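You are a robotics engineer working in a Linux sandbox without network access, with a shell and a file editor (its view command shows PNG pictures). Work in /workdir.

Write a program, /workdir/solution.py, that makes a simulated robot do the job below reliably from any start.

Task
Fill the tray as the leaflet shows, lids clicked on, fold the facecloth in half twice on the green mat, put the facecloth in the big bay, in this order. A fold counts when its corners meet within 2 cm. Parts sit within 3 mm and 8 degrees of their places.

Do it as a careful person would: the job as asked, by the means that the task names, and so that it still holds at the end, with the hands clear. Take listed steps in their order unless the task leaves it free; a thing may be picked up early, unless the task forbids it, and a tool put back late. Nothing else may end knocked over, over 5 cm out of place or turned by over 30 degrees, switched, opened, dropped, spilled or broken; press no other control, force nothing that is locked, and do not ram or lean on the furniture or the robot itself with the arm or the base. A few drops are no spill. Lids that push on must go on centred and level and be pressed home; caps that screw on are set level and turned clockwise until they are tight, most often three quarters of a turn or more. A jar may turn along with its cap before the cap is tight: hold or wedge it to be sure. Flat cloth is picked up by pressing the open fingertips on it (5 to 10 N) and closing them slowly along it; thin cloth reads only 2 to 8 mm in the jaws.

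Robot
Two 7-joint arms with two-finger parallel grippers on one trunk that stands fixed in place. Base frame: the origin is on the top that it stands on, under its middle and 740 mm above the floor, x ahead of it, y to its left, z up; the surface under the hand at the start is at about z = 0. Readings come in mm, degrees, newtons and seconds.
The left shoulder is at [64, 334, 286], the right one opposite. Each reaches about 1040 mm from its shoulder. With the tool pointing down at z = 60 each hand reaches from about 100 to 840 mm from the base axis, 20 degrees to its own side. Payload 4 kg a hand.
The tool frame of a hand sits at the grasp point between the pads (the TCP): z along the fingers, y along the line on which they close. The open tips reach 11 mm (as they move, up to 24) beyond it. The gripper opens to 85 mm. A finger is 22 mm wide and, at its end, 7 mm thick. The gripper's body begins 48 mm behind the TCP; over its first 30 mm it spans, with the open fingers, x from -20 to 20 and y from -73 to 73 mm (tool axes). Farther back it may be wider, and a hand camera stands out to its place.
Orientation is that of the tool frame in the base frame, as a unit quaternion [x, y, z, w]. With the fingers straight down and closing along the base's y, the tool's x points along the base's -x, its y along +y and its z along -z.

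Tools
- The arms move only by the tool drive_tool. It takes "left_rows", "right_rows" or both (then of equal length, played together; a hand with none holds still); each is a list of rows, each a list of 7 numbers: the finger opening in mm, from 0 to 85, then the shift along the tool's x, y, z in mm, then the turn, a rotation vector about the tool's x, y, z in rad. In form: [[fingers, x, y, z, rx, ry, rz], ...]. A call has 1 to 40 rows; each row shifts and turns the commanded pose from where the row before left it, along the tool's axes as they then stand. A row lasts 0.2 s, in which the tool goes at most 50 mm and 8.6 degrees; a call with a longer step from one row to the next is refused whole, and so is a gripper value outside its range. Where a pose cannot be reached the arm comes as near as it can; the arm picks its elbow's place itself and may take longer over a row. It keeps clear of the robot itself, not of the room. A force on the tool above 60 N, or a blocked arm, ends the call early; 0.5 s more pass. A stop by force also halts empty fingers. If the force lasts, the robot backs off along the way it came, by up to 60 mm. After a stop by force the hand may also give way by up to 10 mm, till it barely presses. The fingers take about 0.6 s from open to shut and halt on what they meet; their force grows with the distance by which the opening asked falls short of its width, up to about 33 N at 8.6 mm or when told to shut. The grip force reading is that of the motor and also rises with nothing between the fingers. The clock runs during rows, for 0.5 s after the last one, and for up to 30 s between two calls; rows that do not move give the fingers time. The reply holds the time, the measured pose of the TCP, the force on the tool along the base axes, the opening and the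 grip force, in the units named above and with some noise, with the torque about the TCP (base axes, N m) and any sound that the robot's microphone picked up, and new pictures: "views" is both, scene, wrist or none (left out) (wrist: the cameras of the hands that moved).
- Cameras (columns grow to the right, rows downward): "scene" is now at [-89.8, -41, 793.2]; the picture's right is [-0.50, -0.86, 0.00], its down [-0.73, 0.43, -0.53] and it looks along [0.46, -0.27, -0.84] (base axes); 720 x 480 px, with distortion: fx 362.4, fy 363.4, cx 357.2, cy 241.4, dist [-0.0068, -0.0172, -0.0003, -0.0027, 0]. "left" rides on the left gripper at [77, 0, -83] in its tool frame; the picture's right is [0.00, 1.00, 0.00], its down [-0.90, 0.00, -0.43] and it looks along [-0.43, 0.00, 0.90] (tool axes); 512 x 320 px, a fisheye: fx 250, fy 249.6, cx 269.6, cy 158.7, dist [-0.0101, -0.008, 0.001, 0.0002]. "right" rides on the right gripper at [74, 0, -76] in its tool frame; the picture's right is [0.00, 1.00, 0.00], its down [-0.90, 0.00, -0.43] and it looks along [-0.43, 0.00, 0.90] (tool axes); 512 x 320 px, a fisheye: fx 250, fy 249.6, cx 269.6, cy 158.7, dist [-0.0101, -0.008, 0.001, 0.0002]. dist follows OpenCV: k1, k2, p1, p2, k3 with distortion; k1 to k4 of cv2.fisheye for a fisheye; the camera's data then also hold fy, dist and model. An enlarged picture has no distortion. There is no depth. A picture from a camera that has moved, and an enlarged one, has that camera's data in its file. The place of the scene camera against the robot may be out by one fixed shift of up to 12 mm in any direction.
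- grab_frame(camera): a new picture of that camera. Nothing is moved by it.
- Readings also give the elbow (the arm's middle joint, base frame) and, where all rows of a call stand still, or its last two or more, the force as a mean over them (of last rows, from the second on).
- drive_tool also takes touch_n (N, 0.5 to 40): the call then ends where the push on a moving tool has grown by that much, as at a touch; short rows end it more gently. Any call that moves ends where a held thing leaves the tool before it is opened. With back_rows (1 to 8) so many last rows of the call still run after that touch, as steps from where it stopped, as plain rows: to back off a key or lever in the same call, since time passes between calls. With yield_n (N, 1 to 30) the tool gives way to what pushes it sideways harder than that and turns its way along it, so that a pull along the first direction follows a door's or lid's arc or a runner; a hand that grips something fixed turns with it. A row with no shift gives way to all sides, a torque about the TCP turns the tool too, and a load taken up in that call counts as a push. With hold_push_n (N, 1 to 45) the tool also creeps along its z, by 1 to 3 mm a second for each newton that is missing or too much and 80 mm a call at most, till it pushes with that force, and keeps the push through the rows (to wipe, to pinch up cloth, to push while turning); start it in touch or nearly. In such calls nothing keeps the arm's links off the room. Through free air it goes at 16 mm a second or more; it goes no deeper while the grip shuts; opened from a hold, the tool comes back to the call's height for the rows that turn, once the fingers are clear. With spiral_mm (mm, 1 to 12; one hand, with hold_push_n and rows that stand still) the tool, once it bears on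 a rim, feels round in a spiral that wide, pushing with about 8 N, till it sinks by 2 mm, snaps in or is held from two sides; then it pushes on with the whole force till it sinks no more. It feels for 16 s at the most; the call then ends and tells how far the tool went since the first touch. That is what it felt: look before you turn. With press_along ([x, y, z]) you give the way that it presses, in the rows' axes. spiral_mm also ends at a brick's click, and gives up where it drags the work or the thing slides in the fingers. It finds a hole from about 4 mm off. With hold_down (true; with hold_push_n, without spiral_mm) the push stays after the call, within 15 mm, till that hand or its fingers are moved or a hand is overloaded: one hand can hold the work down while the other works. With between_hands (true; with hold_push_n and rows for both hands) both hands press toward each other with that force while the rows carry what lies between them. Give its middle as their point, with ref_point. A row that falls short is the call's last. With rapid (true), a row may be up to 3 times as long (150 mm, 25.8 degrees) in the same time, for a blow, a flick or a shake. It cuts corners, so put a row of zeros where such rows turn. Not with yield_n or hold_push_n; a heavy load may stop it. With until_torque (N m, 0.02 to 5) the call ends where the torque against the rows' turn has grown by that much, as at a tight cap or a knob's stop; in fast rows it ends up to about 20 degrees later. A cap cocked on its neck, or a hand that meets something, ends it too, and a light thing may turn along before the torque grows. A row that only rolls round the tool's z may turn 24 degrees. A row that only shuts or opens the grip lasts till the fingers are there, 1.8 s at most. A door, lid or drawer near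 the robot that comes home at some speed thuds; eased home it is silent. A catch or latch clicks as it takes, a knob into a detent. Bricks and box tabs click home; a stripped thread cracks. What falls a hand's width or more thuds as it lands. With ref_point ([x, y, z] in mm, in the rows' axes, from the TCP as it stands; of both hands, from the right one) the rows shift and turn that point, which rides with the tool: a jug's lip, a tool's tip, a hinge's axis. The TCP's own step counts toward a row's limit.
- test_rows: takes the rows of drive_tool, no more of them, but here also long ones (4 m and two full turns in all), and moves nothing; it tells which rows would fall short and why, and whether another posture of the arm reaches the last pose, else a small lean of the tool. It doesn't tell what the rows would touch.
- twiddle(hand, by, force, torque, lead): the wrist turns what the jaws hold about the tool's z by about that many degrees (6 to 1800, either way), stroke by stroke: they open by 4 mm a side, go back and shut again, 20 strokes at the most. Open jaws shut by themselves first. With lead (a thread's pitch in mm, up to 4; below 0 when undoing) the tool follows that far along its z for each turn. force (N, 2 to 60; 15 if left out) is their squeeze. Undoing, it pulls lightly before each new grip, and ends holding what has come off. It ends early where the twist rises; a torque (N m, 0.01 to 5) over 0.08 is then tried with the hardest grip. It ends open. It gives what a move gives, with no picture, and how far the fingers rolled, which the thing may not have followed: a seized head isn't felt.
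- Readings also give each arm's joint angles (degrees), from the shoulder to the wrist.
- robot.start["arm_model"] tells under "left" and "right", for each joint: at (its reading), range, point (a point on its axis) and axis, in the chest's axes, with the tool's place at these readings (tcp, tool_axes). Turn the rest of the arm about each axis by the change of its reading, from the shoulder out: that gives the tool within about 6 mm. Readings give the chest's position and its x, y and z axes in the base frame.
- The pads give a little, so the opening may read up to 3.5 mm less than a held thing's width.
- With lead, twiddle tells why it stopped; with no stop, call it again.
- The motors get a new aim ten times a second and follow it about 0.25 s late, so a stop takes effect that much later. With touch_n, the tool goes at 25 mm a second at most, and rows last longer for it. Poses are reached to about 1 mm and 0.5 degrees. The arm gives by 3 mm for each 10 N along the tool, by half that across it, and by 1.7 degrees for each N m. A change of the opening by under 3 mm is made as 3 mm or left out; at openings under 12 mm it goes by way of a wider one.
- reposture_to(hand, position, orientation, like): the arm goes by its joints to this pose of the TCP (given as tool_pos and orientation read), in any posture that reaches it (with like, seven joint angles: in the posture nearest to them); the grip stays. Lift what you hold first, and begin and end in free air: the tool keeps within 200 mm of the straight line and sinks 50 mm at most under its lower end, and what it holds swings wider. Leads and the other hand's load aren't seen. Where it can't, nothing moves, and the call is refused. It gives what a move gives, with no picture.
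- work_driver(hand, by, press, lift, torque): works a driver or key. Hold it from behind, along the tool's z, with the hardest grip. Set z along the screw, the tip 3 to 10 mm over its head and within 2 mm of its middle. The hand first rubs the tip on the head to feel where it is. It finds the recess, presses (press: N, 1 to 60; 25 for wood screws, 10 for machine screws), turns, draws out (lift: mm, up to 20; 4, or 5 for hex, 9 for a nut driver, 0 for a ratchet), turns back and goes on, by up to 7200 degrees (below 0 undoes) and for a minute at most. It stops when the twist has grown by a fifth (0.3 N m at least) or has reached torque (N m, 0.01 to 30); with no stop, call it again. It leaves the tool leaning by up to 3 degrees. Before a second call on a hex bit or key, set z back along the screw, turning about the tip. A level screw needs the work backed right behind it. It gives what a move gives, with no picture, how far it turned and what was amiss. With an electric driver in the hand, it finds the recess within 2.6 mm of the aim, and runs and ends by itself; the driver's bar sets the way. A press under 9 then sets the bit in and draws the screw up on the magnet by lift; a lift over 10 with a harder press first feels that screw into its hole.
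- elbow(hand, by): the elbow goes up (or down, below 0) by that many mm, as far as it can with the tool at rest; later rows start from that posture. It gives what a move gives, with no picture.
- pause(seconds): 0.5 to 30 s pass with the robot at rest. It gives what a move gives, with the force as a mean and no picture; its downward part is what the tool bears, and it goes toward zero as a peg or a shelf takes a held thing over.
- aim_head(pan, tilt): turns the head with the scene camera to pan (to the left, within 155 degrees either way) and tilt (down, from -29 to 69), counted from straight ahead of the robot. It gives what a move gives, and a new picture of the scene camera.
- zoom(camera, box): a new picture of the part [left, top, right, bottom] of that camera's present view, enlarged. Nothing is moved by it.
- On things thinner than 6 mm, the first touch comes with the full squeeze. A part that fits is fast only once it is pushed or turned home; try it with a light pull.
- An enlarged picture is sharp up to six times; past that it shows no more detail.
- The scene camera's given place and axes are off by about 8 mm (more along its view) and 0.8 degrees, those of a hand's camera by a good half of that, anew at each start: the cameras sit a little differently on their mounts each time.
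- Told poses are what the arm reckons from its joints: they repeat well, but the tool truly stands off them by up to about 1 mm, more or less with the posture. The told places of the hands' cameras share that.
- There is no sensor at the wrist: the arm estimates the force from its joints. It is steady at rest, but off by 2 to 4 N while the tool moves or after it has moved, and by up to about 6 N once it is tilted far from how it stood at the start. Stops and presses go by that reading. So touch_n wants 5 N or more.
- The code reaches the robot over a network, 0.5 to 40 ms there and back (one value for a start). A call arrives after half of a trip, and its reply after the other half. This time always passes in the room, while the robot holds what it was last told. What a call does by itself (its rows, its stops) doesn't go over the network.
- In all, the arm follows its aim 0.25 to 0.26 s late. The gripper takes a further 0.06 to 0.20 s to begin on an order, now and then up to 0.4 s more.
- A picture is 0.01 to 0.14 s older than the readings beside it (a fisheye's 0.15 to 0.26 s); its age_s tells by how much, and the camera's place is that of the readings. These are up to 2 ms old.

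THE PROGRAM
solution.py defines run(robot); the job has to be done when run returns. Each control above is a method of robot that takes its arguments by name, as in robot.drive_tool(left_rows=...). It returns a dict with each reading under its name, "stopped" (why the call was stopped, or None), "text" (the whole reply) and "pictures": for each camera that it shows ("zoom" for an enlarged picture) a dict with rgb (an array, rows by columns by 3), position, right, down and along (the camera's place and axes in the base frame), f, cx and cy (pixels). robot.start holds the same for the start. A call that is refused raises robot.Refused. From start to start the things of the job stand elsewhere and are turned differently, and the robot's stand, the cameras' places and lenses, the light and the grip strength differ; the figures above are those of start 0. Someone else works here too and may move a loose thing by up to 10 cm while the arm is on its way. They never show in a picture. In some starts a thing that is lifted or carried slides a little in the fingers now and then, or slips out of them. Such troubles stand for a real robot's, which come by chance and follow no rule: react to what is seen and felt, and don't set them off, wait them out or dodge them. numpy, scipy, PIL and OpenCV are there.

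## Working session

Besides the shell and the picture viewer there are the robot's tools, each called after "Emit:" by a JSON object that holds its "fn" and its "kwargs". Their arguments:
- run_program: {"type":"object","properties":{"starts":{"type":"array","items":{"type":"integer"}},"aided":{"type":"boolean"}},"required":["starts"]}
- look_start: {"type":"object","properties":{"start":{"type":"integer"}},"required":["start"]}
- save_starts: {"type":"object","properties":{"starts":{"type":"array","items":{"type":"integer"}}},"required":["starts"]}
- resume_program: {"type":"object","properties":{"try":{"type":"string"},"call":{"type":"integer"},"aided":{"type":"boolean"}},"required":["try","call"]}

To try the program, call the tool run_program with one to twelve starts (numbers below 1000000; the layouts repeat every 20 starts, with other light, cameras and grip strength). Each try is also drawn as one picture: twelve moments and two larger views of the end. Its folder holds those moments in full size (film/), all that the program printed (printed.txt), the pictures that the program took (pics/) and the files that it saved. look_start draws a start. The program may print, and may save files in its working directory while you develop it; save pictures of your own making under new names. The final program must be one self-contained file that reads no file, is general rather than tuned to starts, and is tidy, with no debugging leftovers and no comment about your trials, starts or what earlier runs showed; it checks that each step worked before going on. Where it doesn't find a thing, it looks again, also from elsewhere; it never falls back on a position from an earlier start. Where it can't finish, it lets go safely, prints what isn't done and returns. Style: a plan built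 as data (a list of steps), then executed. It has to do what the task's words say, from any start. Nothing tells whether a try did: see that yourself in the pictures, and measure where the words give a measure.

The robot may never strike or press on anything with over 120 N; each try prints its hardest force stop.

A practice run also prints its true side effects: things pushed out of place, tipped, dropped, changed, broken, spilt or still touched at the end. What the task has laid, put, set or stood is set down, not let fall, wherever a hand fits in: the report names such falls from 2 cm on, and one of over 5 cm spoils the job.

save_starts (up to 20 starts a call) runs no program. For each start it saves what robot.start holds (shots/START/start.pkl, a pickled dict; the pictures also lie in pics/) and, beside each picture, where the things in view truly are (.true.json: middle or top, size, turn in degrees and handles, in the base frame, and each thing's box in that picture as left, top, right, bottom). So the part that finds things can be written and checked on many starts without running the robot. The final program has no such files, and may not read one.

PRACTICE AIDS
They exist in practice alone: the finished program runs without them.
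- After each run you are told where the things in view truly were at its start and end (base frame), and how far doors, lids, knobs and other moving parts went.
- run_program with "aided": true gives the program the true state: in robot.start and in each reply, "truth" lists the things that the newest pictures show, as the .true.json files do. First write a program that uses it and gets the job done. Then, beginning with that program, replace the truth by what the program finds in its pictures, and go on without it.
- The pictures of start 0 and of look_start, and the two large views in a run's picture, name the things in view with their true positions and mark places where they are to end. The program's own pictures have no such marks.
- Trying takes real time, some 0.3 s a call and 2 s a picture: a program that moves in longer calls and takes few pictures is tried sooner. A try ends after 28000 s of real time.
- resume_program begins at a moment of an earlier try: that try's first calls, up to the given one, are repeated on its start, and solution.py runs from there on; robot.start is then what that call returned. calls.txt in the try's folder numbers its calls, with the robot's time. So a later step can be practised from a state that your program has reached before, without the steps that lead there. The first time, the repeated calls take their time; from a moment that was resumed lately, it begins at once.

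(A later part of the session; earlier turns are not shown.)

Emit:
{"fn": "run_program", "kwargs": {"starts": [184,185,186,187,188,189,190,191,192,193,194,195], "aided": true}}

```text
start 184: the program ran to its end; ended at 664 s after 275 calls; force stops 0; side effects: face towel is still touched; picture: runs/036_start184/film.png
truly, at the start (base frame, mm): soap case middle [652.0, -790.0, 10.0], turned -26.0 degrees; soap bar middle [477.0, -673.0, 12.0], turned -144.0 degrees; pocket comb middle [620.0, -631.0, 25.0], turned 41.0 degrees; toothbrush middle [552.0, -689.0, 68.0], turned -49.0 degrees; toothpaste tube middle [523.0, -575.0, 45.0], turned -4.0 degrees; balm stick middle [685.0, -554.0, 26.0], turned 51.0 degrees; soap case lid middle [619.0, -510.0, 11.0], turned 46.0 degrees; toothbrush cap middle [697.0, -640.0, 32.0], turned 169.0 degrees; balm cap middle [523.0, -820.0, 11.0], turned 55.0 degrees; facecloth middle [95.0, -212.0, 22.0], its own corners [[120.0, -147.0, 14.0], [130.0, -225.0, 3.0], [141.0, -170.0, 4.0], [-48.0, -223.0, 3.0]], 23% lying open; green mat top [173.0, -251.0, 0.0], turned -45.0 degrees; big bay top [444.0, -440.0, 8.0], turned -45.0 degrees; tray middle [400.0, -484.0, 17.0], turned -45.0 degrees; wash set leaflet middle [671.0, -256.0, 133.0], turned -50.0 degrees; brush holder middle [599.0, -648.0, 15.0], turned -49.0 degrees
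truly, at the end (base frame, mm): soap case middle [652.0, -790.0, 10.0], turned -26.0 degrees; soap bar middle [477.0, -673.0, 12.0], turned -144.0 degrees; pocket comb middle [620.0, -631.0, 25.0], turned 41.0 degrees; toothbrush middle [552.0, -689.0, 68.0], turned -49.0 degrees; toothpaste tube middle [523.0, -575.0, 45.0], turned -4.0 degrees; balm stick middle [685.0, -554.0, 26.0], turned 51.0 degrees; soap case lid middle [619.0, -510.0, 11.0], turned 46.0 degrees; toothbrush cap middle [697.0, -640.0, 32.0], turned 169.0 degrees; balm cap middle [523.0, -820.0, 11.0], turned 55.0 degrees; facecloth middle [206.0, -248.0, 16.0], its own corners [[303.0, -392.0, 69.0], [222.0, -219.0, 3.0], [53.0, -120.0, 4.0], [235.0, -139.0, 8.0]], 47% lying open; green mat top [173.0, -251.0, 0.0], turned -45.0 degrees; big bay top [444.0, -440.0, 8.0], turned -45.0 degrees; tray middle [400.0, -484.0, 17.0], turned -45.0 degrees; wash set leaflet middle [671.0, -256.0, 133.0], turned -50.0 degrees; brush holder middle [599.0, -648.0, 15.0], turned -49.0 degrees

start 185: the program ran to its end; ended at 589 s after 239 calls; force stops 0; side effects: face towel is still touched; picture: runs/036_start185/film.png
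truly, at the start (base frame, mm): soap case middle [457.0, -745.0, 10.0], turned 107.0 degrees; soap bar middle [794.0, -536.0, 12.0], turned 44.0 degrees; pocket comb middle [652.0, -585.0, 25.0], turned 45.0 degrees; toothbrush middle [589.0, -648.0, 68.0], turned -45.0 degrees; toothpaste tube middle [717.0, -668.0, 45.0], turned 119.0 degrees; balm stick middle [497.0, -842.0, 26.0], turned -81.0 degrees; soap case lid middle [571.0, -538.0, 11.0], turned 32.0 degrees; toothbrush cap middle [556.0, -789.0, 32.0], turned -141.0 degrees; balm cap middle [488.0, -675.0, 11.0], turned -118.0 degrees; facecloth middle [156.0, -165.0, 21.0], its own corners [[152.0, -96.0, 18.0], [195.0, -163.0, 2.0], [220.0, -100.0, 3.0], [25.0, -233.0, 4.0]], 24% lying open; green mat top [173.0, -251.0, 0.0], turned -45.0 degrees; big bay top [444.0, -440.0, 8.0], turned -45.0 degrees; wash set leaflet middle [592.0, -166.0, 133.0], turned -61.0 degrees; tray middle [400.0, -484.0, 17.0], turned -45.0 degrees; brush holder middle [633.0, -605.0, 15.0], turned -45.0 degrees
truly, at the end (base frame, mm): soap case middle [457.0, -745.0, 10.0], turned 107.0 degrees; soap bar middle [794.0, -536.0, 12.0], turned 44.0 degrees; pocket comb middle [652.0, -585.0, 25.0], turned 45.0 degrees; toothbrush middle [589.0, -648.0, 68.0], turned -45.0 degrees; toothpaste tube middle [717.0, -668.0, 45.0], turned 119.0 degrees; balm stick middle [497.0, -842.0, 26.0], turned -81.0 degrees; soap case lid middle [571.0, -538.0, 11.0], turned 32.0 degrees; toothbrush cap middle [556.0, -789.0, 32.0], turned -141.0 degrees; balm cap middle [488.0, -675.0, 11.0], turned -118.0 degrees; facecloth middle [286.0, -314.0, 28.0], its own corners [[268.0, -376.0, 80.0], [220.0, -393.0, 3.0], [213.0, -137.0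, 7.0], [301.0, -321.0, 3.0]], 37% lying open; green mat top [173.0, -251.0, 0.0], turned -45.0 degrees; big bay top [444.0, -440.0, 8.0], turned -45.0 degrees; tray middle [400.0, -484.0, 17.0], turned -45.0 degrees; wash set leaflet middle [592.0, -166.0, 133.0], turned -61.0 degrees; brush holder middle [633.0, -605.0, 15.0], turned -45.0 degrees

start 186: the program ran to its end; ended at 602 s after 254 calls; force stops 0; side effects: face towel is still touched; picture: runs/036_start186/film.png
truly, at the start (base frame, mm): soap case middle [432.0, -705.0, 10.0], turned 43.0 degrees; soap bar middle [514.0, -621.0, 12.0], turned 45.0 degrees; pocket comb middle [684.0, -565.0, 25.0], turned 35.0 degrees; toothbrush middle [612.0, -617.0, 68.0], turned -55.0 degrees; toothpaste tube middle [746.0, -622.0, 45.0], turned -48.0 degrees; balm stick middle [464.0, -788.0, 26.0], turned 148.0 degrees; soap case lid middle [577.0, -521.0, 11.0], turned 41.0 degrees; toothbrush cap middle [633.0, -446.0, 32.0], turned 127.0 degrees; balm cap middle [669.0, -691.0, 11.0], turned -32.0 degrees; facecloth middle [105.0, -163.0, 22.0], its own corners [[136.0, -96.0, 27.0], [138.0, -186.0, 2.0], [181.0, -133.0, 3.0], [-34.0, -153.0, 3.0]], 24% lying open; green mat top [173.0, -251.0, 0.0], turned -45.0 degrees; big bay top [444.0, -440.0, 8.0], turned -45.0 degrees; tray middle [400.0, -484.0, 17.0], turned -45.0 degrees; brush holder middle [662.0, -581.0, 15.0], turned -55.0 degrees; wash set leaflet middle [667.0, -278.0, 133.0], turned -50.0 degrees
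truly, at the end (base frame, mm): soap case middle [432.0, -705.0, 10.0], turned 43.0 degrees; soap bar middle [514.0, -621.0, 12.0], turned 45.0 degrees; pocket comb middle [684.0, -565.0, 25.0], turned 35.0 degrees; toothbrush middle [612.0, -617.0, 68.0], turned -55.0 degrees; toothpaste tube middle [746.0, -622.0, 45.0], turned -48.0 degrees; balm stick middle [464.0, -788.0, 26.0], turned 148.0 degrees; soap case lid middle [577.0, -521.0, 11.0], turned 41.0 degrees; toothbrush cap middle [633.0, -446.0, 32.0], turned 127.0 degrees; balm cap middle [669.0, -691.0, 11.0], turned -32.0 degrees; facecloth middle [247.0, -199.0, 7.0], its own corners [[387.0, -243.0, 26.0], [189.0, -49.0, 9.0], [198.0, -47.0, 3.0], [388.0, -263.0, 3.0]], 49% lying open; green mat top [173.0, -251.0, 0.0], turned -45.0 degrees; big bay top [444.0, -440.0, 8.0], turned -45.0 degrees; tray middle [400.0, -484.0, 17.0], turned -45.0 degrees; wash set leaflet middle [667.0, -278.0, 133.0], turned -50.0 degrees

start 187: the program ran to its end; ended at 628 s after 270 calls; force stops 0; side effects: face towel is still touched; picture: runs/036_start187/film.png
truly, at the start (base frame, mm): soap case middle [455.0, -725.0, 10.0], turned 30.0 degrees; soap bar middle [526.0, -578.0, 12.0], turned -110.0 degrees; pocket comb middle [629.0, -592.0, 25.0], turned 47.0 degrees; toothbrush middle [569.0, -658.0, 68.0], turned -43.0 degrees; toothpaste tube middle [596.0, -836.0, 45.0], turned -50.0 degrees; balm stick middle [611.0, -784.0, 26.0], turned 1.0 degrees; soap case lid middle [656.0, -452.0, 11.0], turned 40.0 degrees; toothbrush cap middle [513.0, -822.0, 32.0], turned 110.0 degrees; balm cap middle [710.0, -637.0, 11.0], turned 44.0 degrees; facecloth middle [148.0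, -167.0, 21.0], its own corners [[135.0, -90.0, 11.0], [186.0, -160.0, 2.0], [202.0, -99.0, 3.0], [20.0, -246.0, 5.0]], 23% lying open; green mat top [173.0, -251.0, 0.0], turned -45.0 degrees; big bay top [444.0, -440.0, 8.0], turned -45.0 degrees; tray middle [400.0, -484.0, 17.0], turned -45.0 degrees; brush holder middle [611.0, -612.0, 15.0], turned -43.0 degrees; wash set leaflet middle [664.0, -208.0, 133.0], turned -44.0 degrees
truly, at the end (base frame, mm): soap case middle [455.0, -725.0, 10.0], turned 30.0 degrees; soap bar middle [526.0, -578.0, 12.0], turned -110.0 degrees; pocket comb middle [629.0, -592.0, 25.0], turned 47.0 degrees; toothbrush middle [569.0, -658.0, 68.0], turned -43.0 degrees; toothpaste tube middle [596.0, -836.0, 45.0], turned -50.0 degrees; balm stick middle [611.0, -784.0, 26.0], turned 1.0 degrees; soap case lid middle [656.0, -452.0, 11.0], turned 40.0 degrees; toothbrush cap middle [513.0, -822.0, 32.0], turned 110.0 degrees; balm cap middle [710.0, -637.0, 11.0], turned 44.0 degrees; facecloth middle [228.0, -243.0, 18.0], its own corners [[102.0, -252.0, 5.0], [132.0, -77.0, 3.0], [394.0, -213.0, 6.0], [276.0, -372.0, 73.0]], 57% lying open; green mat top [173.0, -251.0, 0.0], turned -45.0 degrees; big bay top [444.0, -440.0, 8.0], turned -45.0 degrees; tray middle [400.0, -484.0, 17.0], turned -45.0 degrees; wash set leaflet middle [664.0, -208.0, 133.0], turned -44.0 degrees; brush holder middle [611.0, -612.0, 15.0], turned -43.0 degrees

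start 188: the program ran to its end; ended at 642 s after 288 calls; force stops 0; side effects: face towel is still touched; picture: runs/036_start188/film.png
truly, at the start (base frame, mm): soap case middle [448.0, -706.0, 10.0], turned 75.0 degrees; soap bar middle [770.0, -653.0, 12.0], turned -124.0 degrees; pocket comb middle [628.0, -621.0, 25.0], turned 48.0 degrees; toothbrush middle [568.0, -687.0, 68.0], turned -42.0 degrees; toothpaste tube middle [617.0, -539.0, 45.0], turned 39.0 degrees; balm stick middle [586.0, -488.0, 26.0], turned -46.0 degrees; soap case lid middle [522.0, -589.0, 11.0], turned 42.0 degrees; toothbrush cap middle [484.0, -800.0, 32.0], turned 72.0 degrees; balm cap middle [634.0, -763.0, 11.0], turned -47.0 degrees; facecloth middle [120.0, -155.0, 22.0], its own corners [[130.0, -78.0, 17.0], [157.0, -161.0, 2.0], [191.0, -126.0, 20.0], [-16.0, -191.0, 5.0]], 22% lying open; green mat top [173.0, -251.0, 0.0], turned -45.0 degrees; big bay top [444.0, -440.0, 8.0], turned -45.0 degrees; tray middle [400.0, -484.0, 17.0], turned -45.0 degrees; brush holder middle [610.0, -641.0, 15.0], turned -42.0 degrees; wash set leaflet middle [672.0, -297.0, 133.0], turned -50.0 degrees
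truly, at the end (base frame, mm): soap case middle [448.0, -706.0, 10.0], turned 75.0 degrees; soap bar middle [770.0, -653.0, 12.0], turned -124.0 degrees; pocket comb middle [628.0, -621.0, 25.0], turned 48.0 degrees; toothbrush middle [568.0, -687.0, 68.0], turned -42.0 degrees; toothpaste tube middle [617.0, -539.0, 45.0], turned 39.0 degrees; balm stick middle [586.0, -488.0, 26.0], turned -46.0 degrees; soap case lid middle [522.0, -589.0, 11.0], turned 42.0 degrees; toothbrush cap middle [484.0, -800.0, 32.0], turned 72.0 degrees; balm cap middle [634.0, -763.0, 11.0], turned -47.0 degrees; facecloth middle [200.0, -246.0, 20.0], its own corners [[170.0, -171.0, 8.0], [66.0, -100.0, 6.0], [350.0, -182.0, 9.0], [302.0, -385.0, 72.0]], 54% lying open; green mat top [173.0, -251.0, 0.0], turned -45.0 degrees; big bay top [444.0, -440.0, 8.0], turned -45.0 degrees; tray middle [400.0, -484.0, 17.0], turned -45.0 degrees; wash set leaflet middle [672.0, -297.0, 133.0], turned -50.0 degrees; brush holder middle [610.0, -641.0, 15.0], turned -42.0 degrees

start 189: the program ran to its end; ended at 655 s after 269 calls; force stops 0; side effects: face towel is still touched; picture: runs/036_start189/film.png
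truly, at the start (base frame, mm): soap case middle [441.0, -678.0, 10.0], turned 62.0 degrees; soap bar middle [690.0, -456.0, 12.0], turned -48.0 degrees; pocket comb middle [652.0, -585.0, 25.0], turned 45.0 degrees; toothbrush middle [589.0, -648.0, 68.0], turned -45.0 degrees; toothpaste tube middle [540.0, -842.0, 45.0], turned 11.0 degrees; balm stick middle [297.0, -676.0, 26.0], turned -77.0 degrees; soap case lid middle [728.0, -666.0, 11.0], turned 73.0 degrees; toothbrush cap middle [556.0, -549.0, 32.0], turned -74.0 degrees; balm cap middle [528.0, -581.0, 11.0], turned 147.0 degrees; facecloth middle [137.0, -183.0, 23.0], its own corners [[159.0, -119.0, 21.0], [173.0, -197.0, 3.0], [193.0, -131.0, 3.0], [11.0, -203.0, 4.0]], 22% lying open; green mat top [173.0, -251.0, 0.0], turned -45.0 degrees; big bay top [444.0, -440.0, 8.0], turned -45.0 degrees; wash set leaflet middle [521.0, -166.0, 133.0], turned -53.0 degrees; tray middle [400.0, -484.0, 17.0], turned -45.0 degrees
truly, at the end (base frame, mm): soap case middle [441.0, -678.0, 10.0], turned 62.0 degrees; soap bar middle [690.0, -456.0, 12.0], turned -48.0 degrees; pocket comb middle [652.0, -585.0, 25.0], turned 45.0 degrees; toothbrush middle [589.0, -648.0, 68.0], turned -45.0 degrees; toothpaste tube middle [540.0, -842.0, 45.0], turned 11.0 degrees; balm stick middle [297.0, -676.0, 26.0], turned -77.0 degrees; soap case lid middle [728.0, -666.0, 11.0], turned 73.0 degrees; toothbrush cap middle [556.0, -549.0, 32.0], turned -74.0 degrees; balm cap middle [528.0, -581.0, 11.0], turned 147.0 degrees; facecloth middle [316.0, -113.0, 188.0], its own corners [[343.0, -106.0, 56.0], [212.0, 11.0, 210.0], [265.0, -129.0, 79.0], [434.0, -241.0, 223.0]], 24% lying open; green mat top [173.0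, -251.0, 0.0], turned -45.0 degrees; big bay top [444.0, -440.0, 8.0], turned -45.0 degrees; wash set leaflet middle [521.0, -166.0, 133.0], turned -53.0 degrees; tray middle [400.0, -484.0, 17.0], turned -45.0 degrees

start 190: the program ran to its end; ended at 628 s after 256 calls; force stops 0; side effects: face towel is still touched; picture: runs/036_start190/film.png
truly, at the start (base frame, mm): soap case middle [775.0, -621.0, 10.0], turned 1.0 degrees; soap bar middle [468.0, -675.0, 12.0], turned 56.0 degrees; pocket comb middle [638.0, -608.0, 25.0], turned 42.0 degrees; toothbrush middle [571.0, -667.0, 68.0], turned -48.0 degrees; toothpaste tube middle [505.0, -766.0, 45.0], turned -54.0 degrees; balm stick middle [547.0, -715.0, 26.0], turned 109.0 degrees; soap case lid middle [574.0, -526.0, 11.0], turned 41.0 degrees; toothbrush cap middle [585.0, -807.0, 32.0], turned 49.0 degrees; balm cap middle [445.0, -739.0, 11.0], turned 137.0 degrees; facecloth middle [166.0, -189.0, 22.0], its own corners [[158.0, -119.0, 18.0], [203.0, -189.0, 2.0], [217.0, -137.0, 4.0], [36.0, -252.0, 5.0]], 23% lying open; green mat top [173.0, -251.0, 0.0], turned -45.0 degrees; big bay top [444.0, -440.0, 8.0], turned -45.0 degrees; tray middle [400.0, -484.0, 17.0], turned -45.0 degrees; wash set leaflet middle [629.0, -214.0, 133.0], turned -26.0 degrees; brush holder middle [618.0, -626.0, 15.0], turned -48.0 degrees
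truly, at the end (base frame, mm): soap case middle [775.0, -621.0, 10.0], turned 1.0 degrees; soap bar middle [468.0, -675.0, 12.0], turned 56.0 degrees; pocket comb middle [638.0, -608.0, 25.0], turned 42.0 degrees; toothbrush middle [571.0, -667.0, 68.0], turned -48.0 degrees; toothpaste tube middle [505.0, -766.0, 45.0], turned -54.0 degrees; balm stick middle [547.0, -715.0, 26.0], turned 109.0 degrees; soap case lid middle [574.0, -526.0, 11.0], turned 41.0 degrees; toothbrush cap middle [585.0, -807.0, 32.0], turned 49.0 degrees; balm cap middle [445.0, -739.0, 11.0], turned 137.0 degrees; facecloth middle [195.0, -265.0, 6.0], its own corners [[290.0, -397.0, 12.0], [120.0, -162.0, 14.0], [140.0, -104.0, 2.0], [379.0, -268.0, 3.0]], 67% lying open; green mat top [173.0, -251.0, 0.0], turned -45.0 degrees; big bay top [444.0, -440.0, 8.0], turned -45.0 degrees; tray middle [400.0, -484.0, 17.0], turned -45.0 degrees; wash set leaflet middle [629.0, -214.0, 133.0], turned -26.0 degrees; brush holder middle [618.0, -626.0, 15.0], turned -48.0 degrees

start 191: the program ran to its end; ended at 667 s after 293 calls; force stops 0; side effects: face towel is still touched; picture: runs/036_start191/film.png
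truly, at the start (base frame, mm): soap case middle [518.0, -607.0, 10.0], turned -163.0 degrees; soap bar middle [666.0, -720.0, 12.0], turned -54.0 degrees; pocket comb middle [629.0, -612.0, 25.0], turned 46.0 degrees; toothbrush middle [567.0, -675.0, 68.0], turned -44.0 degrees; toothpaste tube middle [471.0, -791.0, 45.0], turned -8.0 degrees; balm stick middle [498.0, -713.0, 26.0], turned -139.0 degrees; soap case lid middle [609.0, -508.0, 11.0], turned -146.0 degrees; toothbrush cap middle [741.0, -641.0, 32.0], turned -166.0 degrees; balm cap middle [453.0, -672.0, 11.0], turned -173.0 degrees; facecloth middle [113.0, -166.0, 22.0], its own corners [[132.0, -98.0, 21.0], [151.0, -174.0, 2.0], [193.0, -145.0, 10.0], [-26.0, -192.0, 3.0]], 23% lying open; green mat top [173.0, -251.0, 0.0], turned -45.0 degrees; big bay top [444.0, -440.0, 8.0], turned -45.0 degrees; wash set leaflet middle [605.0, -188.0, 133.0], turned -62.0 degrees; tray middle [400.0, -484.0, 17.0], turned -45.0 degrees; brush holder middle [610.0, -631.0, 15.0], turned -44.0 degrees
truly, at the end (base frame, mm): soap case middle [518.0, -607.0, 10.0], turned -163.0 degrees; soap bar middle [666.0, -720.0, 12.0], turned -54.0 degrees; pocket comb middle [629.0, -612.0, 25.0], turned 46.0 degrees; toothbrush middle [567.0, -675.0, 68.0], turned -44.0 degrees; toothpaste tube middle [471.0, -791.0, 45.0], turned -8.0 degrees; balm stick middle [498.0, -713.0, 26.0], turned -139.0 degrees; soap case lid middle [609.0, -508.0, 11.0], turned -146.0 degrees; toothbrush cap middle [741.0, -641.0, 32.0], turned -166.0 degrees; balm cap middle [453.0, -672.0, 11.0], turned -173.0 degrees; facecloth middle [206.0, -88.0, 238.0], its own corners [[255.0, -45.0, 172.0], [221.0, -55.0, 389.0],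 [274.0, -84.0, 165.0], [167.0, -86.0, 46.0]], 17% lying open; green mat top [173.0, -251.0, 0.0], turned -45.0 degrees; big bay top [444.0, -440.0, 8.0], turned -45.0 degrees

start 192: the program ran to its end; ended at 645 s after 272 calls; force stops 0; side effects: face towel is still touched; picture: runs/036_start192/film.png
truly, at the start (base frame, mm): soap case middle [645.0, -754.0, 10.0], turned 18.0 degrees; soap bar middle [489.0, -608.0, 12.0], turned -124.0 degrees; pocket comb middle [649.0, -570.0, 25.0], turned 45.0 degrees; toothbrush middle [586.0, -633.0, 68.0], turned -45.0 degrees; toothpaste tube middle [542.0, -825.0, 45.0], turned -63.0 degrees; balm stick middle [430.0, -668.0, 26.0], turned -74.0 degrees; soap case lid middle [704.0, -644.0, 11.0], turned -33.0 degrees; toothbrush cap middle [650.0, -449.0, 32.0], turned 142.0 degrees; balm cap middle [593.0, -521.0, 11.0], turned -121.0 degrees; facecloth middle [187.0, -161.0, 23.0], its own corners [[164.0, -38.0, 9.0], [219.0, -179.0, 3.0], [249.0, -121.0, 3.0], [62.0, -149.0, 4.0]], 24% lying open; green mat top [173.0, -251.0, 0.0], turned -45.0 degrees; big bay top [444.0, -440.0, 8.0], turned -45.0 degrees; wash set leaflet middle [676.0, -239.0, 133.0], turned -46.0 degrees
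truly, at the end (base frame, mm): soap case middle [645.0, -754.0, 10.0], turned 18.0 degrees; soap bar middle [489.0, -608.0, 12.0], turned -124.0 degrees; pocket comb middle [649.0, -570.0, 25.0], turned 45.0 degrees; toothbrush middle [586.0, -633.0, 68.0], turned -45.0 degrees; toothpaste tube middle [542.0, -825.0, 45.0], turned -63.0 degrees; balm stick middle [430.0, -668.0, 26.0], turned -74.0 degrees; soap case lid middle [704.0, -644.0, 11.0], turned -33.0 degrees; toothbrush cap middle [650.0, -449.0, 32.0], turned 142.0 degrees; balm cap middle [593.0, -521.0, 11.0], turned -121.0 degrees; facecloth middle [403.0, -362.0, 259.0], its own corners [[373.0, -325.0, 267.0], [408.0, -306.0, 360.0], [390.0, -378.0, 124.0], [433.0, -383.0, 81.0]], 15% lying open; green mat top [173.0, -251.0, 0.0], turned -45.0 degrees; big bay top [444.0, -440.0, 8.0], turned -45.0 degrees; tray middle [400.0, -484.0, 17.0], turned -45.0 degrees; brush holder middle [630.0, -589.0, 15.0], turned -45.0 degrees; wash set leaflet middle [676.0, -239.0, 133.0], turned -46.0 degrees

start 193: the program ran to its end; ended at 598 s after 244 calls; force stops 0; side effects: face towel is still touched; picture: runs/036_start193/film.png
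truly, at the start (base frame, mm): soap case middle [467.0, -686.0, 10.0], turned 18.0 degrees; soap bar middle [573.0, -604.0, 12.0], turned -143.0 degrees; pocket comb middle [667.0, -604.0, 25.0], turned 46.0 degrees; toothbrush middle [605.0, -668.0, 68.0], turned -44.0 degrees; toothpaste tube middle [609.0, -745.0, 45.0], turned -151.0 degrees; balm stick middle [497.0, -582.0, 26.0], turned 7.0 degrees; soap case lid middle [627.0, -514.0, 11.0], turned -105.0 degrees; toothbrush cap middle [541.0, -861.0, 32.0], turned 18.0 degrees; balm cap middle [520.0, -761.0, 11.0], turned -77.0 degrees; facecloth middle [117.0, -166.0, 23.0], its own corners [[134.0, -100.0, 19.0], [152.0, -177.0, 2.0], [210.0, -166.0, 14.0], [-24.0, -177.0, 5.0]], 23% lying open; green mat top [173.0, -251.0, 0.0], turned -45.0 degrees; big bay top [444.0, -440.0, 8.0], turned -45.0 degrees; wash set leaflet middle [625.0, -194.0, 133.0], turned -37.0 degrees; tray middle [400.0, -484.0, 17.0], turned -45.0 degrees
truly, at the end (base frame, mm): soap case middle [467.0, -686.0, 10.0], turned 18.0 degrees; soap bar middle [573.0, -604.0, 12.0], turned -143.0 degrees; pocket comb middle [667.0, -604.0, 25.0], turned 46.0 degrees; toothbrush middle [605.0, -668.0, 68.0], turned -44.0 degrees; toothpaste tube middle [609.0, -745.0, 45.0], turned -151.0 degrees; balm stick middle [497.0, -582.0, 26.0], turned 7.0 degrees; soap case lid middle [627.0, -514.0, 11.0], turned -105.0 degrees; toothbrush cap middle [541.0, -861.0, 32.0], turned 18.0 degrees; balm cap middle [520.0, -761.0, 11.0], turned -77.0 degrees; facecloth middle [316.0, -96.0, 196.0], its own corners [[291.0, -86.0, 96.0], [375.0, -174.0, 213.0], [254.0, -79.0, 156.0], [240.0, -63.0, 105.0]], 21% lying open; green mat top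 [173.0, -251.0, 0.0], turned -45.0 degrees; big bay top [444.0, -440.0, 8.0], turned -45.0 degrees; wash set leaflet middle [625.0, -194.0, 133.0], turned -37.0 degrees; tray middle [400.0, -484.0, 17.0], turned -45.0 degrees

start 194: the program ran to its end; ended at 687 s after 287 calls; force stops 0; side effects: face towel is still touched; picture: runs/036_start194/film.png
truly, at the start (base frame, mm): soap case middle [697.0, -695.0, 10.0], turned -177.0 degrees; soap bar middle [435.0, -701.0, 12.0], turned -16.0 degrees; pocket comb middle [712.0, -540.0, 25.0], turned 42.0 degrees; toothbrush middle [647.0, -600.0, 68.0], turned -48.0 degrees; toothpaste tube middle [620.0, -800.0, 45.0], turned -151.0 degrees; balm stick middle [540.0, -769.0, 26.0], turned 32.0 degrees; soap case lid middle [617.0, -509.0, 11.0], turned 24.0 degrees; toothbrush cap middle [348.0, -729.0, 32.0], turned 111.0 degrees; balm cap middle [468.0, -632.0, 11.0], turned 138.0 degrees; facecloth middle [131.0, -173.0, 23.0], its own corners [[149.0, -75.0, 3.0], [163.0, -192.0, 2.0], [192.0, -128.0, 3.0], [-3.0, -191.0, 3.0]], 24% lying open; green mat top [173.0, -251.0, 0.0], turned -45.0 degrees; big bay top [444.0, -440.0, 8.0], turned -45.0 degrees; tray middle [400.0, -484.0, 17.0], turned -45.0 degrees; wash set leaflet middle [586.0, -222.0, 133.0], turned -42.0 degrees; brush holder middle [692.0, -558.0, 15.0], turned -48.0 degrees
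truly, at the end (base frame, mm): soap case middle [697.0, -695.0, 10.0], turned -177.0 degrees; soap bar middle [435.0, -701.0, 12.0], turned -16.0 degrees; pocket comb middle [712.0, -540.0, 25.0], turned 42.0 degrees; toothbrush middle [647.0, -600.0, 68.0], turned -48.0 degrees; toothpaste tube middle [620.0, -800.0, 45.0], turned -151.0 degrees; balm stick middle [540.0, -769.0, 26.0], turned 32.0 degrees; soap case lid middle [617.0, -509.0, 11.0], turned 24.0 degrees; toothbrush cap middle [348.0, -729.0, 32.0], turned 111.0 degrees; balm cap middle [468.0, -632.0, 11.0], turned 138.0 degrees; facecloth middle [199.0, -268.0, 6.0], its own corners [[153.0, -105.0, 2.0], [383.0, -287.0, 3.0], [285.0, -350.0, 11.0], [123.0, -158.0, 12.0]], 65% lying open; green mat top [173.0, -251.0, 0.0], turned -45.0 degrees; big bay top [444.0, -440.0, 8.0], turned -45.0 degrees; tray middle [400.0, -484.0, 17.0], turned -45.0 degrees; wash set leaflet middle [586.0, -222.0, 133.0], turned -42.0 degrees; brush holder middle [692.0, -558.0, 15.0], turned -48.0 degrees

start 195: the program ran to its end; ended at 647 s after 260 calls; force stops 0; side effects: face towel is still touched; picture: runs/036_start195/film.png
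truly, at the start (base frame, mm): soap case middle [481.0, -649.0, 10.0], turned 41.0 degrees; soap bar middle [520.0, -774.0, 12.0], turned -137.0 degrees; pocket comb middle [676.0, -572.0, 25.0], turned 36.0 degrees; toothbrush middle [604.0, -625.0, 68.0], turned -54.0 degrees; toothpaste tube middle [742.0, -637.0, 45.0], turned 90.0 degrees; balm stick middle [496.0, -853.0, 26.0], turned 14.0 degrees; soap case lid middle [558.0, -549.0, 11.0], turned 49.0 degrees; toothbrush cap middle [617.0, -718.0, 32.0], turned -36.0 degrees; balm cap middle [346.0, -711.0, 11.0], turned -114.0 degrees; facecloth middle [183.0, -225.0, 20.0], its own corners [[195.0, -157.0, 19.0], [221.0, -231.0, 2.0], [237.0, -175.0, 3.0], [44.0, -266.0, 4.0]], 24% lying open; green mat top [173.0, -251.0, 0.0], turned -45.0 degrees; big bay top [444.0, -440.0, 8.0], turned -45.0 degrees; wash set leaflet middle [607.0, -143.0, 133.0], turned -52.0 degrees; tray middle [400.0, -484.0, 17.0], turned -45.0 degrees; brush holder middle [654.0, -588.0, 15.0], turned -54.0 degrees
truly, at the end (base frame, mm): soap case middle [481.0, -649.0, 10.0], turned 41.0 degrees; soap bar middle [520.0, -774.0, 12.0], turned -137.0 degrees; pocket comb middle [676.0, -572.0, 25.0], turned 36.0 degrees; toothbrush middle [604.0, -625.0, 68.0], turned -54.0 degrees; toothpaste tube middle [742.0, -637.0, 45.0], turned 90.0 degrees; balm stick middle [496.0, -853.0, 26.0], turned 14.0 degrees; soap case lid middle [558.0, -549.0, 11.0], turned 49.0 degrees; toothbrush cap middle [617.0, -718.0, 32.0], turned -36.0 degrees; balm cap middle [346.0, -711.0, 11.0], turned -114.0 degrees; facecloth middle [308.0, -111.0, 181.0], its own corners [[261.0, -73.0, 274.0], [302.0, 13.0, 45.0], [269.0, -81.0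, 74.0], [376.0, -139.0, 268.0]], 11% lying open; green mat top [173.0, -251.0, 0.0], turned -45.0 degrees; big bay top [444.0, -440.0, 8.0], turned -45.0 degrees; wash set leaflet middle [607.0, -143.0, 133.0], turned -52.0 degrees; tray middle [400.0, -484.0, 17.0], turned -45.0 degrees
```

```bash
cd /workdir && ls runs | grep ^036 && python3 cl.py $(ls runs|grep ^036) 2>&1 | head -150
```

```text
036_start184
036_start185
036_start186
036_start187
036_start188
036_start189
036_start190
036_start191
036_start192
036_start193
036_start194
036_start195
== 036_start184 
 see37 .23 S0 PL w6.5 0:57 > >  | see45 .56 PR w4.8 2:18 > > 
 see56 .6 PL w4.3 0:84 > > lay333 >  | see67 .35 PL w6.0 3:22 > >short43short45 lay245 > 
 see79 .73 S1 PL w4.3 0:18 PR w4.1 3:18 > >  | see94 .71 S-1 PL w4.1 1:14 PR w5.3 2:14 > > > > > GAP 6 113.53 true [25 30 280 291 294 308] n120 PL w0.0 0:138 PL w4.3 0:141 > 
 see136 .56 S1 PL w4.1 0:13 PR w4.1 3:43 > >  | see152 .69 S-1 PL w4.1 1:13 PR w4.3 2:13 > > > > > GAP 6 11.5 true [11 14 283 291 297 305] n178 PR w7.2 3:52 > GAP 12 9.01 true [0 5 5 11 11 11] n190 PR w7.9 0:135 > STOWED 13.46 true [3 7 8 9 13 13] n205 [-84.2 -77. -8.] [74.2 82.4 -8. PR w0.0 3:76 PR w3.6 3:71 > > 
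 see228 .32 S0 PR w5.3 1:24 > >  | see236 .33 PL w2.4 0:57 > >short45short44 lay245 > 
 see247 .68 PL w4.1 2:17 >short8 >short79short83 lay170 >  | see260 .53 S0 PR w4.1 1:14 > > 
 see268 .44 PL w5.3 2:33 > > lay335 > if time.time()-T0>CAP[0]: raise TimeoutError TimeoutError
== 036_start185 
 see37 .24 S0 PL w8.1 0:56 > >  | see44 .45 PR w4.3 2:18 > > 
 see55 .5 PL w6.4 0:85 > > lay332 >  | see66 .32 > > 
 see71 .45 PL w6.7 0:84 > > lay334 >  | see82 .32 PL w8.7 1:8 > >short38short40 lay256 > 
 see94 .36 S1 PL w6.7 1:18 PR w2.9 2:15 >LOST >  | see109 .3 S0 PR w8.4 1:14 
 see120 .29 PL w2.0 0:23 >LOST  | see127 .3 S0 PR w4.3 2:14 > > 
 see135 .5 PL w7.2 2:55 > > lay333 >  | see146 .42 PL w6.4 3:17 > >short50short52 lay231 > 
 see159 .68 S1 PL w4.3 2:22 PR w4.3 1:19 > >  | see173 .88 S-1 PL w4.1 3:11 PR w4.9 0:13 > > > > > GAP 6 24.03 true [17 23 275 290 291 306] n199 PL w0.0 2:137 PL w3.5 2:139 > guard # 215 the right upper arm leant on something, up to 7 N : 
 see216 .64 STOP 217 stopped (left hand): the arm was blocked (arm near  # 217 the right upper arm leant on something, up to 6 N : guard S0 guard guard  | see221 .64 guard PL w6.4 3:64 > > 
 see230 .42 PR w8.7 0:39 > > if time.time()-T0>CAP[0]: raise TimeoutError TimeoutError
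== 036_start186 
 see36 .24 S0 PL w5.3 0:46 > >  | see43 .51 PR w4.6 2:19 > > 
 see54 .6 PL w5.3 0:84 > > lay334 >  | see65 .37 PL w6.5 3:19 > >short44short45 lay244 > 
 see78 .71 S1 PL w4.2 0:32 PR w4.6 3:20 > >  | see92 .73 S-1 PL w4.9 1:13 PR w6.8 2:15 > > > > > GAP 6 10.12 true [13 14 283 292 296 306] n118 PR w8.0 3:53 > GAP 12 13.78 true [4 7 8 9 13 14] n130 PR w10.6 0:133 > STOWED 10.74 true [4 6 8 9 9 12] n145 [-82. -71.5 -8.] [73.8 85. -8.] PR w0.0 3:76 PR w3.4 3:72 > > 
 see168 .3 S0 PL w3.4 2:3 > >  | see175 .49 PR w4.6 0:15 > > 
 see186 .55 PL w5.3 2:83 > > lay334 >  | see197 .39 PL w4.6 3:21 > >short46short47 lay240 > 
 see209 .73 S1 PL w4.9 2:29 PR w4.6 3:18 > >  | see224 .74 S-1 PL w3.0 1:28 PR w4.9 0:12 > > > > > GAP 6 8.6 true [10 13 284 289 296 302] n250 PR w7.6 3:53 if time.time()-T0>CAP[0]: raise TimeoutError TimeoutError
== 036_start187 
 see36 .23 S0 PL w9.2 0:24 > >  | see43 .46 PR w6.8 2:18 > > 
 see54 .57 PL w5.6 0:84 > > lay333 >  | see65 .36 PL w7.9 1:19 > >short43short44 lay246 > 
 see78 .73 S1 PL w5.9 0:22 PR w6.5 3:20 > >  | see92 .74 S-1 PL w3.6 1:19 PR w5.9 2:10 > > > > > GAP 6 52.24 true [16 18 279 286 295 303] n118 PL w0.0 2:140 PL w4.0 2:141 > 
 see134 .64 S1 PL w6.5 0:24 PR w4.0 3:27 > >  | see149 .77 S-1 PL w6.8 1:12 PR w5.9 2:10 > > > > > GAP 6 14.56 true [9 16 280 286 296 301] n175 PR w7.6 3:54 > GAP 12 8.49 true [2 4 4 8 9 11] n187 PR w10.1 3:137 > STOWED 13.46 true [0 6 6 9 9 15] n203 [-84.6 -78.5 -8.] [71.7 78.8 -8. PR w0.0 3:77 PR w0.0 3:77 PR w4.0 3:78 > > 
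 see232 .29 S0 PR w9.5 2:59  | see242 .29 PL w6.5 1:17 > > 
 see249 .45 PR w9.2 3:19 > >  | see261 .4 PL w4.3 1:87 > >short19short18 lay296 > if time.time()-T0>CAP[0]: raise TimeoutError TimeoutError
== 036_start188 
 see37 .22 S0 PL w5.3 0:27 > >  | see44 .41 PR w8.0 2:20 > > 
 see55 .46 PL w4.8 0:55 > > lay334 >  | see66 .34 PL w8.8 1:21 > >short55short57 lay221 > 
 see78 .65 S1 PL w4.4 0:23 PR w6.0 3:19 > >  | see92 .74 S-1 PL w4.8 1:14 PR w6.5 2:13 > > > > > GAP 6 124.26 true [24 28 274 291 297 313] n118 PL w0.0 0:138 PL w4.1 0:138 > 
 see135 .59 S1 PL w6.8 0:11 PR w4.4 3:21 > >  | see150 .78 S-1 PL w4.1 1:15 PR w3.2 2:4 > > > > > GAP 6 26.78 true [17 30 270 280 298 309] n176 PL w0.0 2:127 PL w0.0 2:128 PL w4.1 2:131 > 
 see199 .64 S1 PL w5.3 0:20 PR w4.1 3:25 > >  | see213 .67 S-1 PL w4.1 1:15 PR w4.1 2:2 > > > > > GAP 6 19.84 true [21 25 272 288 296 311] n239 PL w0.0 2:136 PL w0.0 2:137 PL w0.0 2:138 PL w4.4 2:140 > 
 see267 .63 S0 PR w6.5 3:20 > >  | see276 .44 PL w6.8 1:81 > > lay322 > 
 see287 .54 if time.time()-T0>CAP[0]: raise TimeoutError TimeoutError
== 036_start189 
 see36 .22 S0 PL w7.2 0:55 > >  | see43 .44 PR w4.4 2:25 > > 
 see54 .6 PL w5.6 0:86 > > lay333 >  | see65 .35 PL w6.8 3:14 > >short45short45 lay244 > 
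 see77 .72 S1 PL w4.4 0:21 PR w7.6 3:20 > >  | see92 .71 S-1 PL w4.0 1:14 PR w4.0 2:9 > > > 
 see109 .71 S1 PL w4.4 0:18 PR w4.4 3:20 > >  | see124 .69 S-1 PL w6.8 1:12 PR w4.8 2:12 > > > > > GAP 6 10.3 true [12 13 283 290 296 303] n150 PR w7.6 3:53 > GAP 12 10.74 true [3 5 7 8 11 13] n163 PR w10.0 3:132 > STOWED 13.0 true [4 6 9 10 12 13] n178 [-83.1 -77.4 -8.] [74. 81. -8.] PR w0.0 3:73 PR w3.6 3:65 > > 
 see201 .35 S0 PR w6.0 1:20 > >  | see209 .26 
 see215 .28 S0 PL w7.2 3:27 > >  | see222 .48 PR w4.4 1:19 > > 
 see233 .55 PL w4.0 3:74 > > lay321 >  | see244 .31 PL w7.2 0:24 > >short44short44 lay246 > 
 see257 .38 S0 PR w4.4 3:18 > >  | see265 .36 PL w7.6 1:39 > if time.time()-T0>CAP[0]: raise TimeoutError TimeoutError
== 036_start190 
 see37 .23 S0 PL w2.6 0:63 > >  | see44 .43 PR w4.3 2:18 > > 
 see55 .5 PL w6.9 0:60 > > lay334 >  | see66 .37 PL w4.0 3:27 > >short43short42 lay249 > 
 see78 .67 S1 PL w4.0 1:25 PR w4.3 3:28 > >  | see93 .6 S-1 PL w4.0 1:15 PR w6.3 2:15 > > > > > GAP 6 11.55 true [11 15 283 294 296 307] n119 PR w7.9 3:53 > GAP 12 13.54 true [7 7 9 10 14 15] n131 PR w8.2 0:131 > STOWED 9.86 true [2 7 10 11 12 14] n146 [-85. -74.7 -8.] [74. 79.3 -8. PR w0.0 3:76 PR w3.3 3:73 > > 
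 see169 .34 S0 PR w8.9 3:52  | see179 .34 PL w3.6 1:19 >short8 > 
 see186 .55 PR w4.3 3:20 > >  | see197 .44 PL w4.3 2:47 > >short22short21 lay290 > 
 see208 .39 PL w5.3 0:54 > >short56short55 lay223 >  | see220 .36 S0 PR w5.0 0:21 > > 
 see228 .36 PL w8.2 2:71 > >short9short11 lay313 >  | see239 .4 PL w7.6 1:25 > >short34short38 lay261 > 
 see252 .72 S1 PL w4.3 2:22 if time.time()-T0>CAP[0]: raise TimeoutError TimeoutError
== 036_start191 
 see36 .23 S0 PL w8.0 0:52 > >  | see43 .45 PR w6.5 2:24 > > 
 see54 .38 PL w4.8 0:78 > > lay334 >  | see65 .37 PL w5.2 1:19 > >short55short55 lay223 > 
 see78 .7 S1 PL w4.0 0:30 PR w4.5 3:20 > >  | see92 .68 S-1 PL w3.5 1:25 PR w4.0 2:13 > > > > > GAP 6 22.23 true [17 30 271 284 298 310] n118 PL w0.0 2:135 PL w0.0 2:136 PL w3.5 2:138 > 
 see140 .63 S1 PL w4.0 0:22 PR w4.0 3:21 > >  | see155 .73 S-1 PL w3.2 1:15 PR w6.5 2:8 > > > > > GAP 6 25.5 true [21 25 275 284 296 305] n181 PL w0.0 2:136 PL w2.8 2:137 > 
 see197 .62 S1 PL w4.0 0:22 PR w4.0 3:28 > >  | see212 .69 S-1 PL w4.0 1:24 PR w4.5 2:11 > > > > > GAP 6 11.18 true [13 14 279 289 293 303] n238 PR w8.0 3:51 > GAP 12 8.16 true [4 7 9 10 11 15] n250 PR w8.8 0:133 > STOWED 9.43 true [2 8 8 9 11 13] n265 [-84.9 -72.6 -8.] [73.6 85.5 -8. PR w0.0 3:77 PR w3.2 3:76 > > 
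 see288 .33 S0 PR w6.0 1:23 > if time.time()-T0>CAP[0]: raise TimeoutError TimeoutError
== 036_start192 
 see36 .24 S0 PL w2.8 0:35 > >  | see43 .51 PR w6.0 2:17 > > 
 see54 .35 PL w8.8 0:70 > >short30short30 lay273 >  | see65 .35 PL w6.0 1:23 > >short46short47 lay241 > 
 see78 .66 S0 PR w4.0 0:18 > >  | see86 .36 PL w10.0 2:85 > >short8short10 lay315 > 
 see97 .34 PL w6.8 3:10 > >short45short46 lay243 >  | see110 .73 S1 PL w4.0 2:21 PR w4.4 3:20 > > 
 see124 .75 S-1 PL w4.0 1:22 PR w4.4 0:8 > > > > > GAP 6 110.13 true [14 17 282 289 299 305] n150 PL w0.0 0:138 PL w3.6 0:140 >  | see167 .65 S1 PL w6.4 2:21 PR w5.2 3:27 > > 
 see182 .75 S-1 PL w4.0 1:13 PR w4.4 0:9 > > > > > GAP 6 9.51 true [9 15 284 289 299 303] n208 PR w8.4 3:55 > GAP 12 9.43 true [4 5 5 9 11 15] n220 PR w8.4 1:135 > STOWED 14.4 true [1 7 9 10 10 16] n235 [-83.6 -75.5 -8.] [77.2 86.3 -8 PR w0.0 3:73 PR w3.6 3:70 > >  | see258 .32 S0 PR w8.8 3:7 
 see268 .31 PL w2.4 0:36 > if time.time()-T0>CAP[0]: raise TimeoutError TimeoutError
== 036_start193 
 see36 .23 S0 PL w7.0 0:54 > >  | see43 .39 PR w4.4 2:19 > > 
 see54 .42 PL w8.5 0:69 > > lay334 >  | see65 .32 PL w8.5 1:23 > >short42short44 lay247 > 
 see78 .36 S0  | see81 .36 PL w4.1 0:18 > > 
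 see88 .41 PR w7.0 2:27 > >  | see99 .42 PL w4.4 0:81 > > lay329 > 
 see110 .47 PL w7.0 3:19 > >short36short38 lay259 >  | see122 .7 S1 PL w5.9 0:18 PR w5.9 1:20 > > 
 see136 .77 S-1 PL w4.4 3:14 PR w4.8 2:10 > > > > > GAP 6 9.97 true [7 15 284 289 299 304] n162 PR w8.5 1:53 > GAP 12 11.63 true [3 4 5 6 6 10] n174 PR w9.2 1:136 > STOWED 13.93 true [2 4 6 8 9 11] n189 [-86. -81.4 -8.] [73.4 82. -8.] PR w0.0 1:76 PR w3.7 1:73 > >  | see212 .38 S0 PR w8.1 3:24 
 see222 .38 PL w6.3 3:21 > >  | see229 .45 PR w7.8 1:30 > > 
 see240 .34 PL w8.1 2:81 > if time.time()-T0>CAP[0]: raise TimeoutError TimeoutError
== 036_start194 
 see36 .24 S0 PL w3.5 0:57 > >  | see43 .39 PR w7.7 2:18 > > 
 see54 .48 PL w4.8 0:79 > > lay333 >  | see65 .36 PL w7.3 3:4 > >short44short45 lay245 > 
 see78 .7 S1 PL w4.4 0:18 PR w6.4 3:19 > >  | see92 .69 S-1 PL w4.4 1:10 PR w6.8 2:11 > > > > > GAP 6 10.53 true [9 14 282 286 296 301] n118 PR w8.4 3:57 > GAP 12 11.18 true [4 4 8 9 14 17] n130 PR w12.1 3:136 > STOWED 16.29 true [3 9 10 11 13 21] n145 [-84.7 -74.6 -8.] [72.5 83.6  PR w0.0 3:73 PR w0.0 3:74 PR w4.8 3:75 > > 
 see174 .33 S0 PR w7.3 1:21 > >  | see182 .24 
 see188 .29 S1 PL w6.4 0:19  | see196 .28 PR w10.8 0:22 
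 see206 .28 PL w2.9 0:18 >LOST  | see214 .29 S0 PR w11.2 0:21 
 see224 .28 PL w3.3 0:25 >LOST  | see231 .29 S0 PR w11.2 0:20 
 see241 .29 PL w3.5 0:20 > >  | see248 .41 PR w10.3 2:20 > > 
 see260 .49 PL w4.8 0:78 > > lay333 >  | see271 .41 PL w4.8 3:17 > >short33short32 lay269 > 
 see283 .71 S1 PL w4.4 0:21 if time.time()-T0>CAP[0]: raise TimeoutError TimeoutError
== 036_start195 
 see37 .24 S0 PL w4.8 0:54 > >  | see44 .49 PR w4.0 2:29 > > 
 see55 .43 PL w4.8 0:82 > >short19short19 lay295 >  | see66 .41 PL w8.4 1:19 > >short53short54 lay226 > 
 see78 .72 S1 PL w4.4 0:19 PR w4.4 3:17 > >  | see93 .78 S-1 PL w4.0 1:13 PR w4.0 2:11 > > > > > GAP 6 13.1 true [11 17 280 287 297 304] n119 PR w7.2 3:52 > GAP 12 10.3 true [1 3 4 11 14 15] n131 PR w7.6 3:139 > STOWED 13.93 true [3 4 5 12 15 15] n146 [-84.3 -75.6 -8.] [74. 86.7 -8 PR w0.0 3:76 PR w3.2 3:69 > > 
 see169 .29 S0 PL w2.9 1:12 >LOST  | see177 .3 S0 PR w8.0 1:16 
 see187 .29 PL w2.5 1:18 >LOST  | see194 .29 S0 PL w7.6 2:59 > > 
 see201 .39 PR w9.1 0:9 > >  | see213 .27 PL w3.2 1:45 > >short76short75 lay183 > 
 see224 .3 PL w4.4 1:16 > >short29short31 lay273 >  | see237 .42 S0 PR w4.0 3:41 > > 
 see245 .33 PL w4.4 2:70 > >short46short44 lay244 >  | see256 .51 PL w8.0 0:25 > if time.time()-T0>CAP[0]: raise TimeoutError TimeoutError
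```

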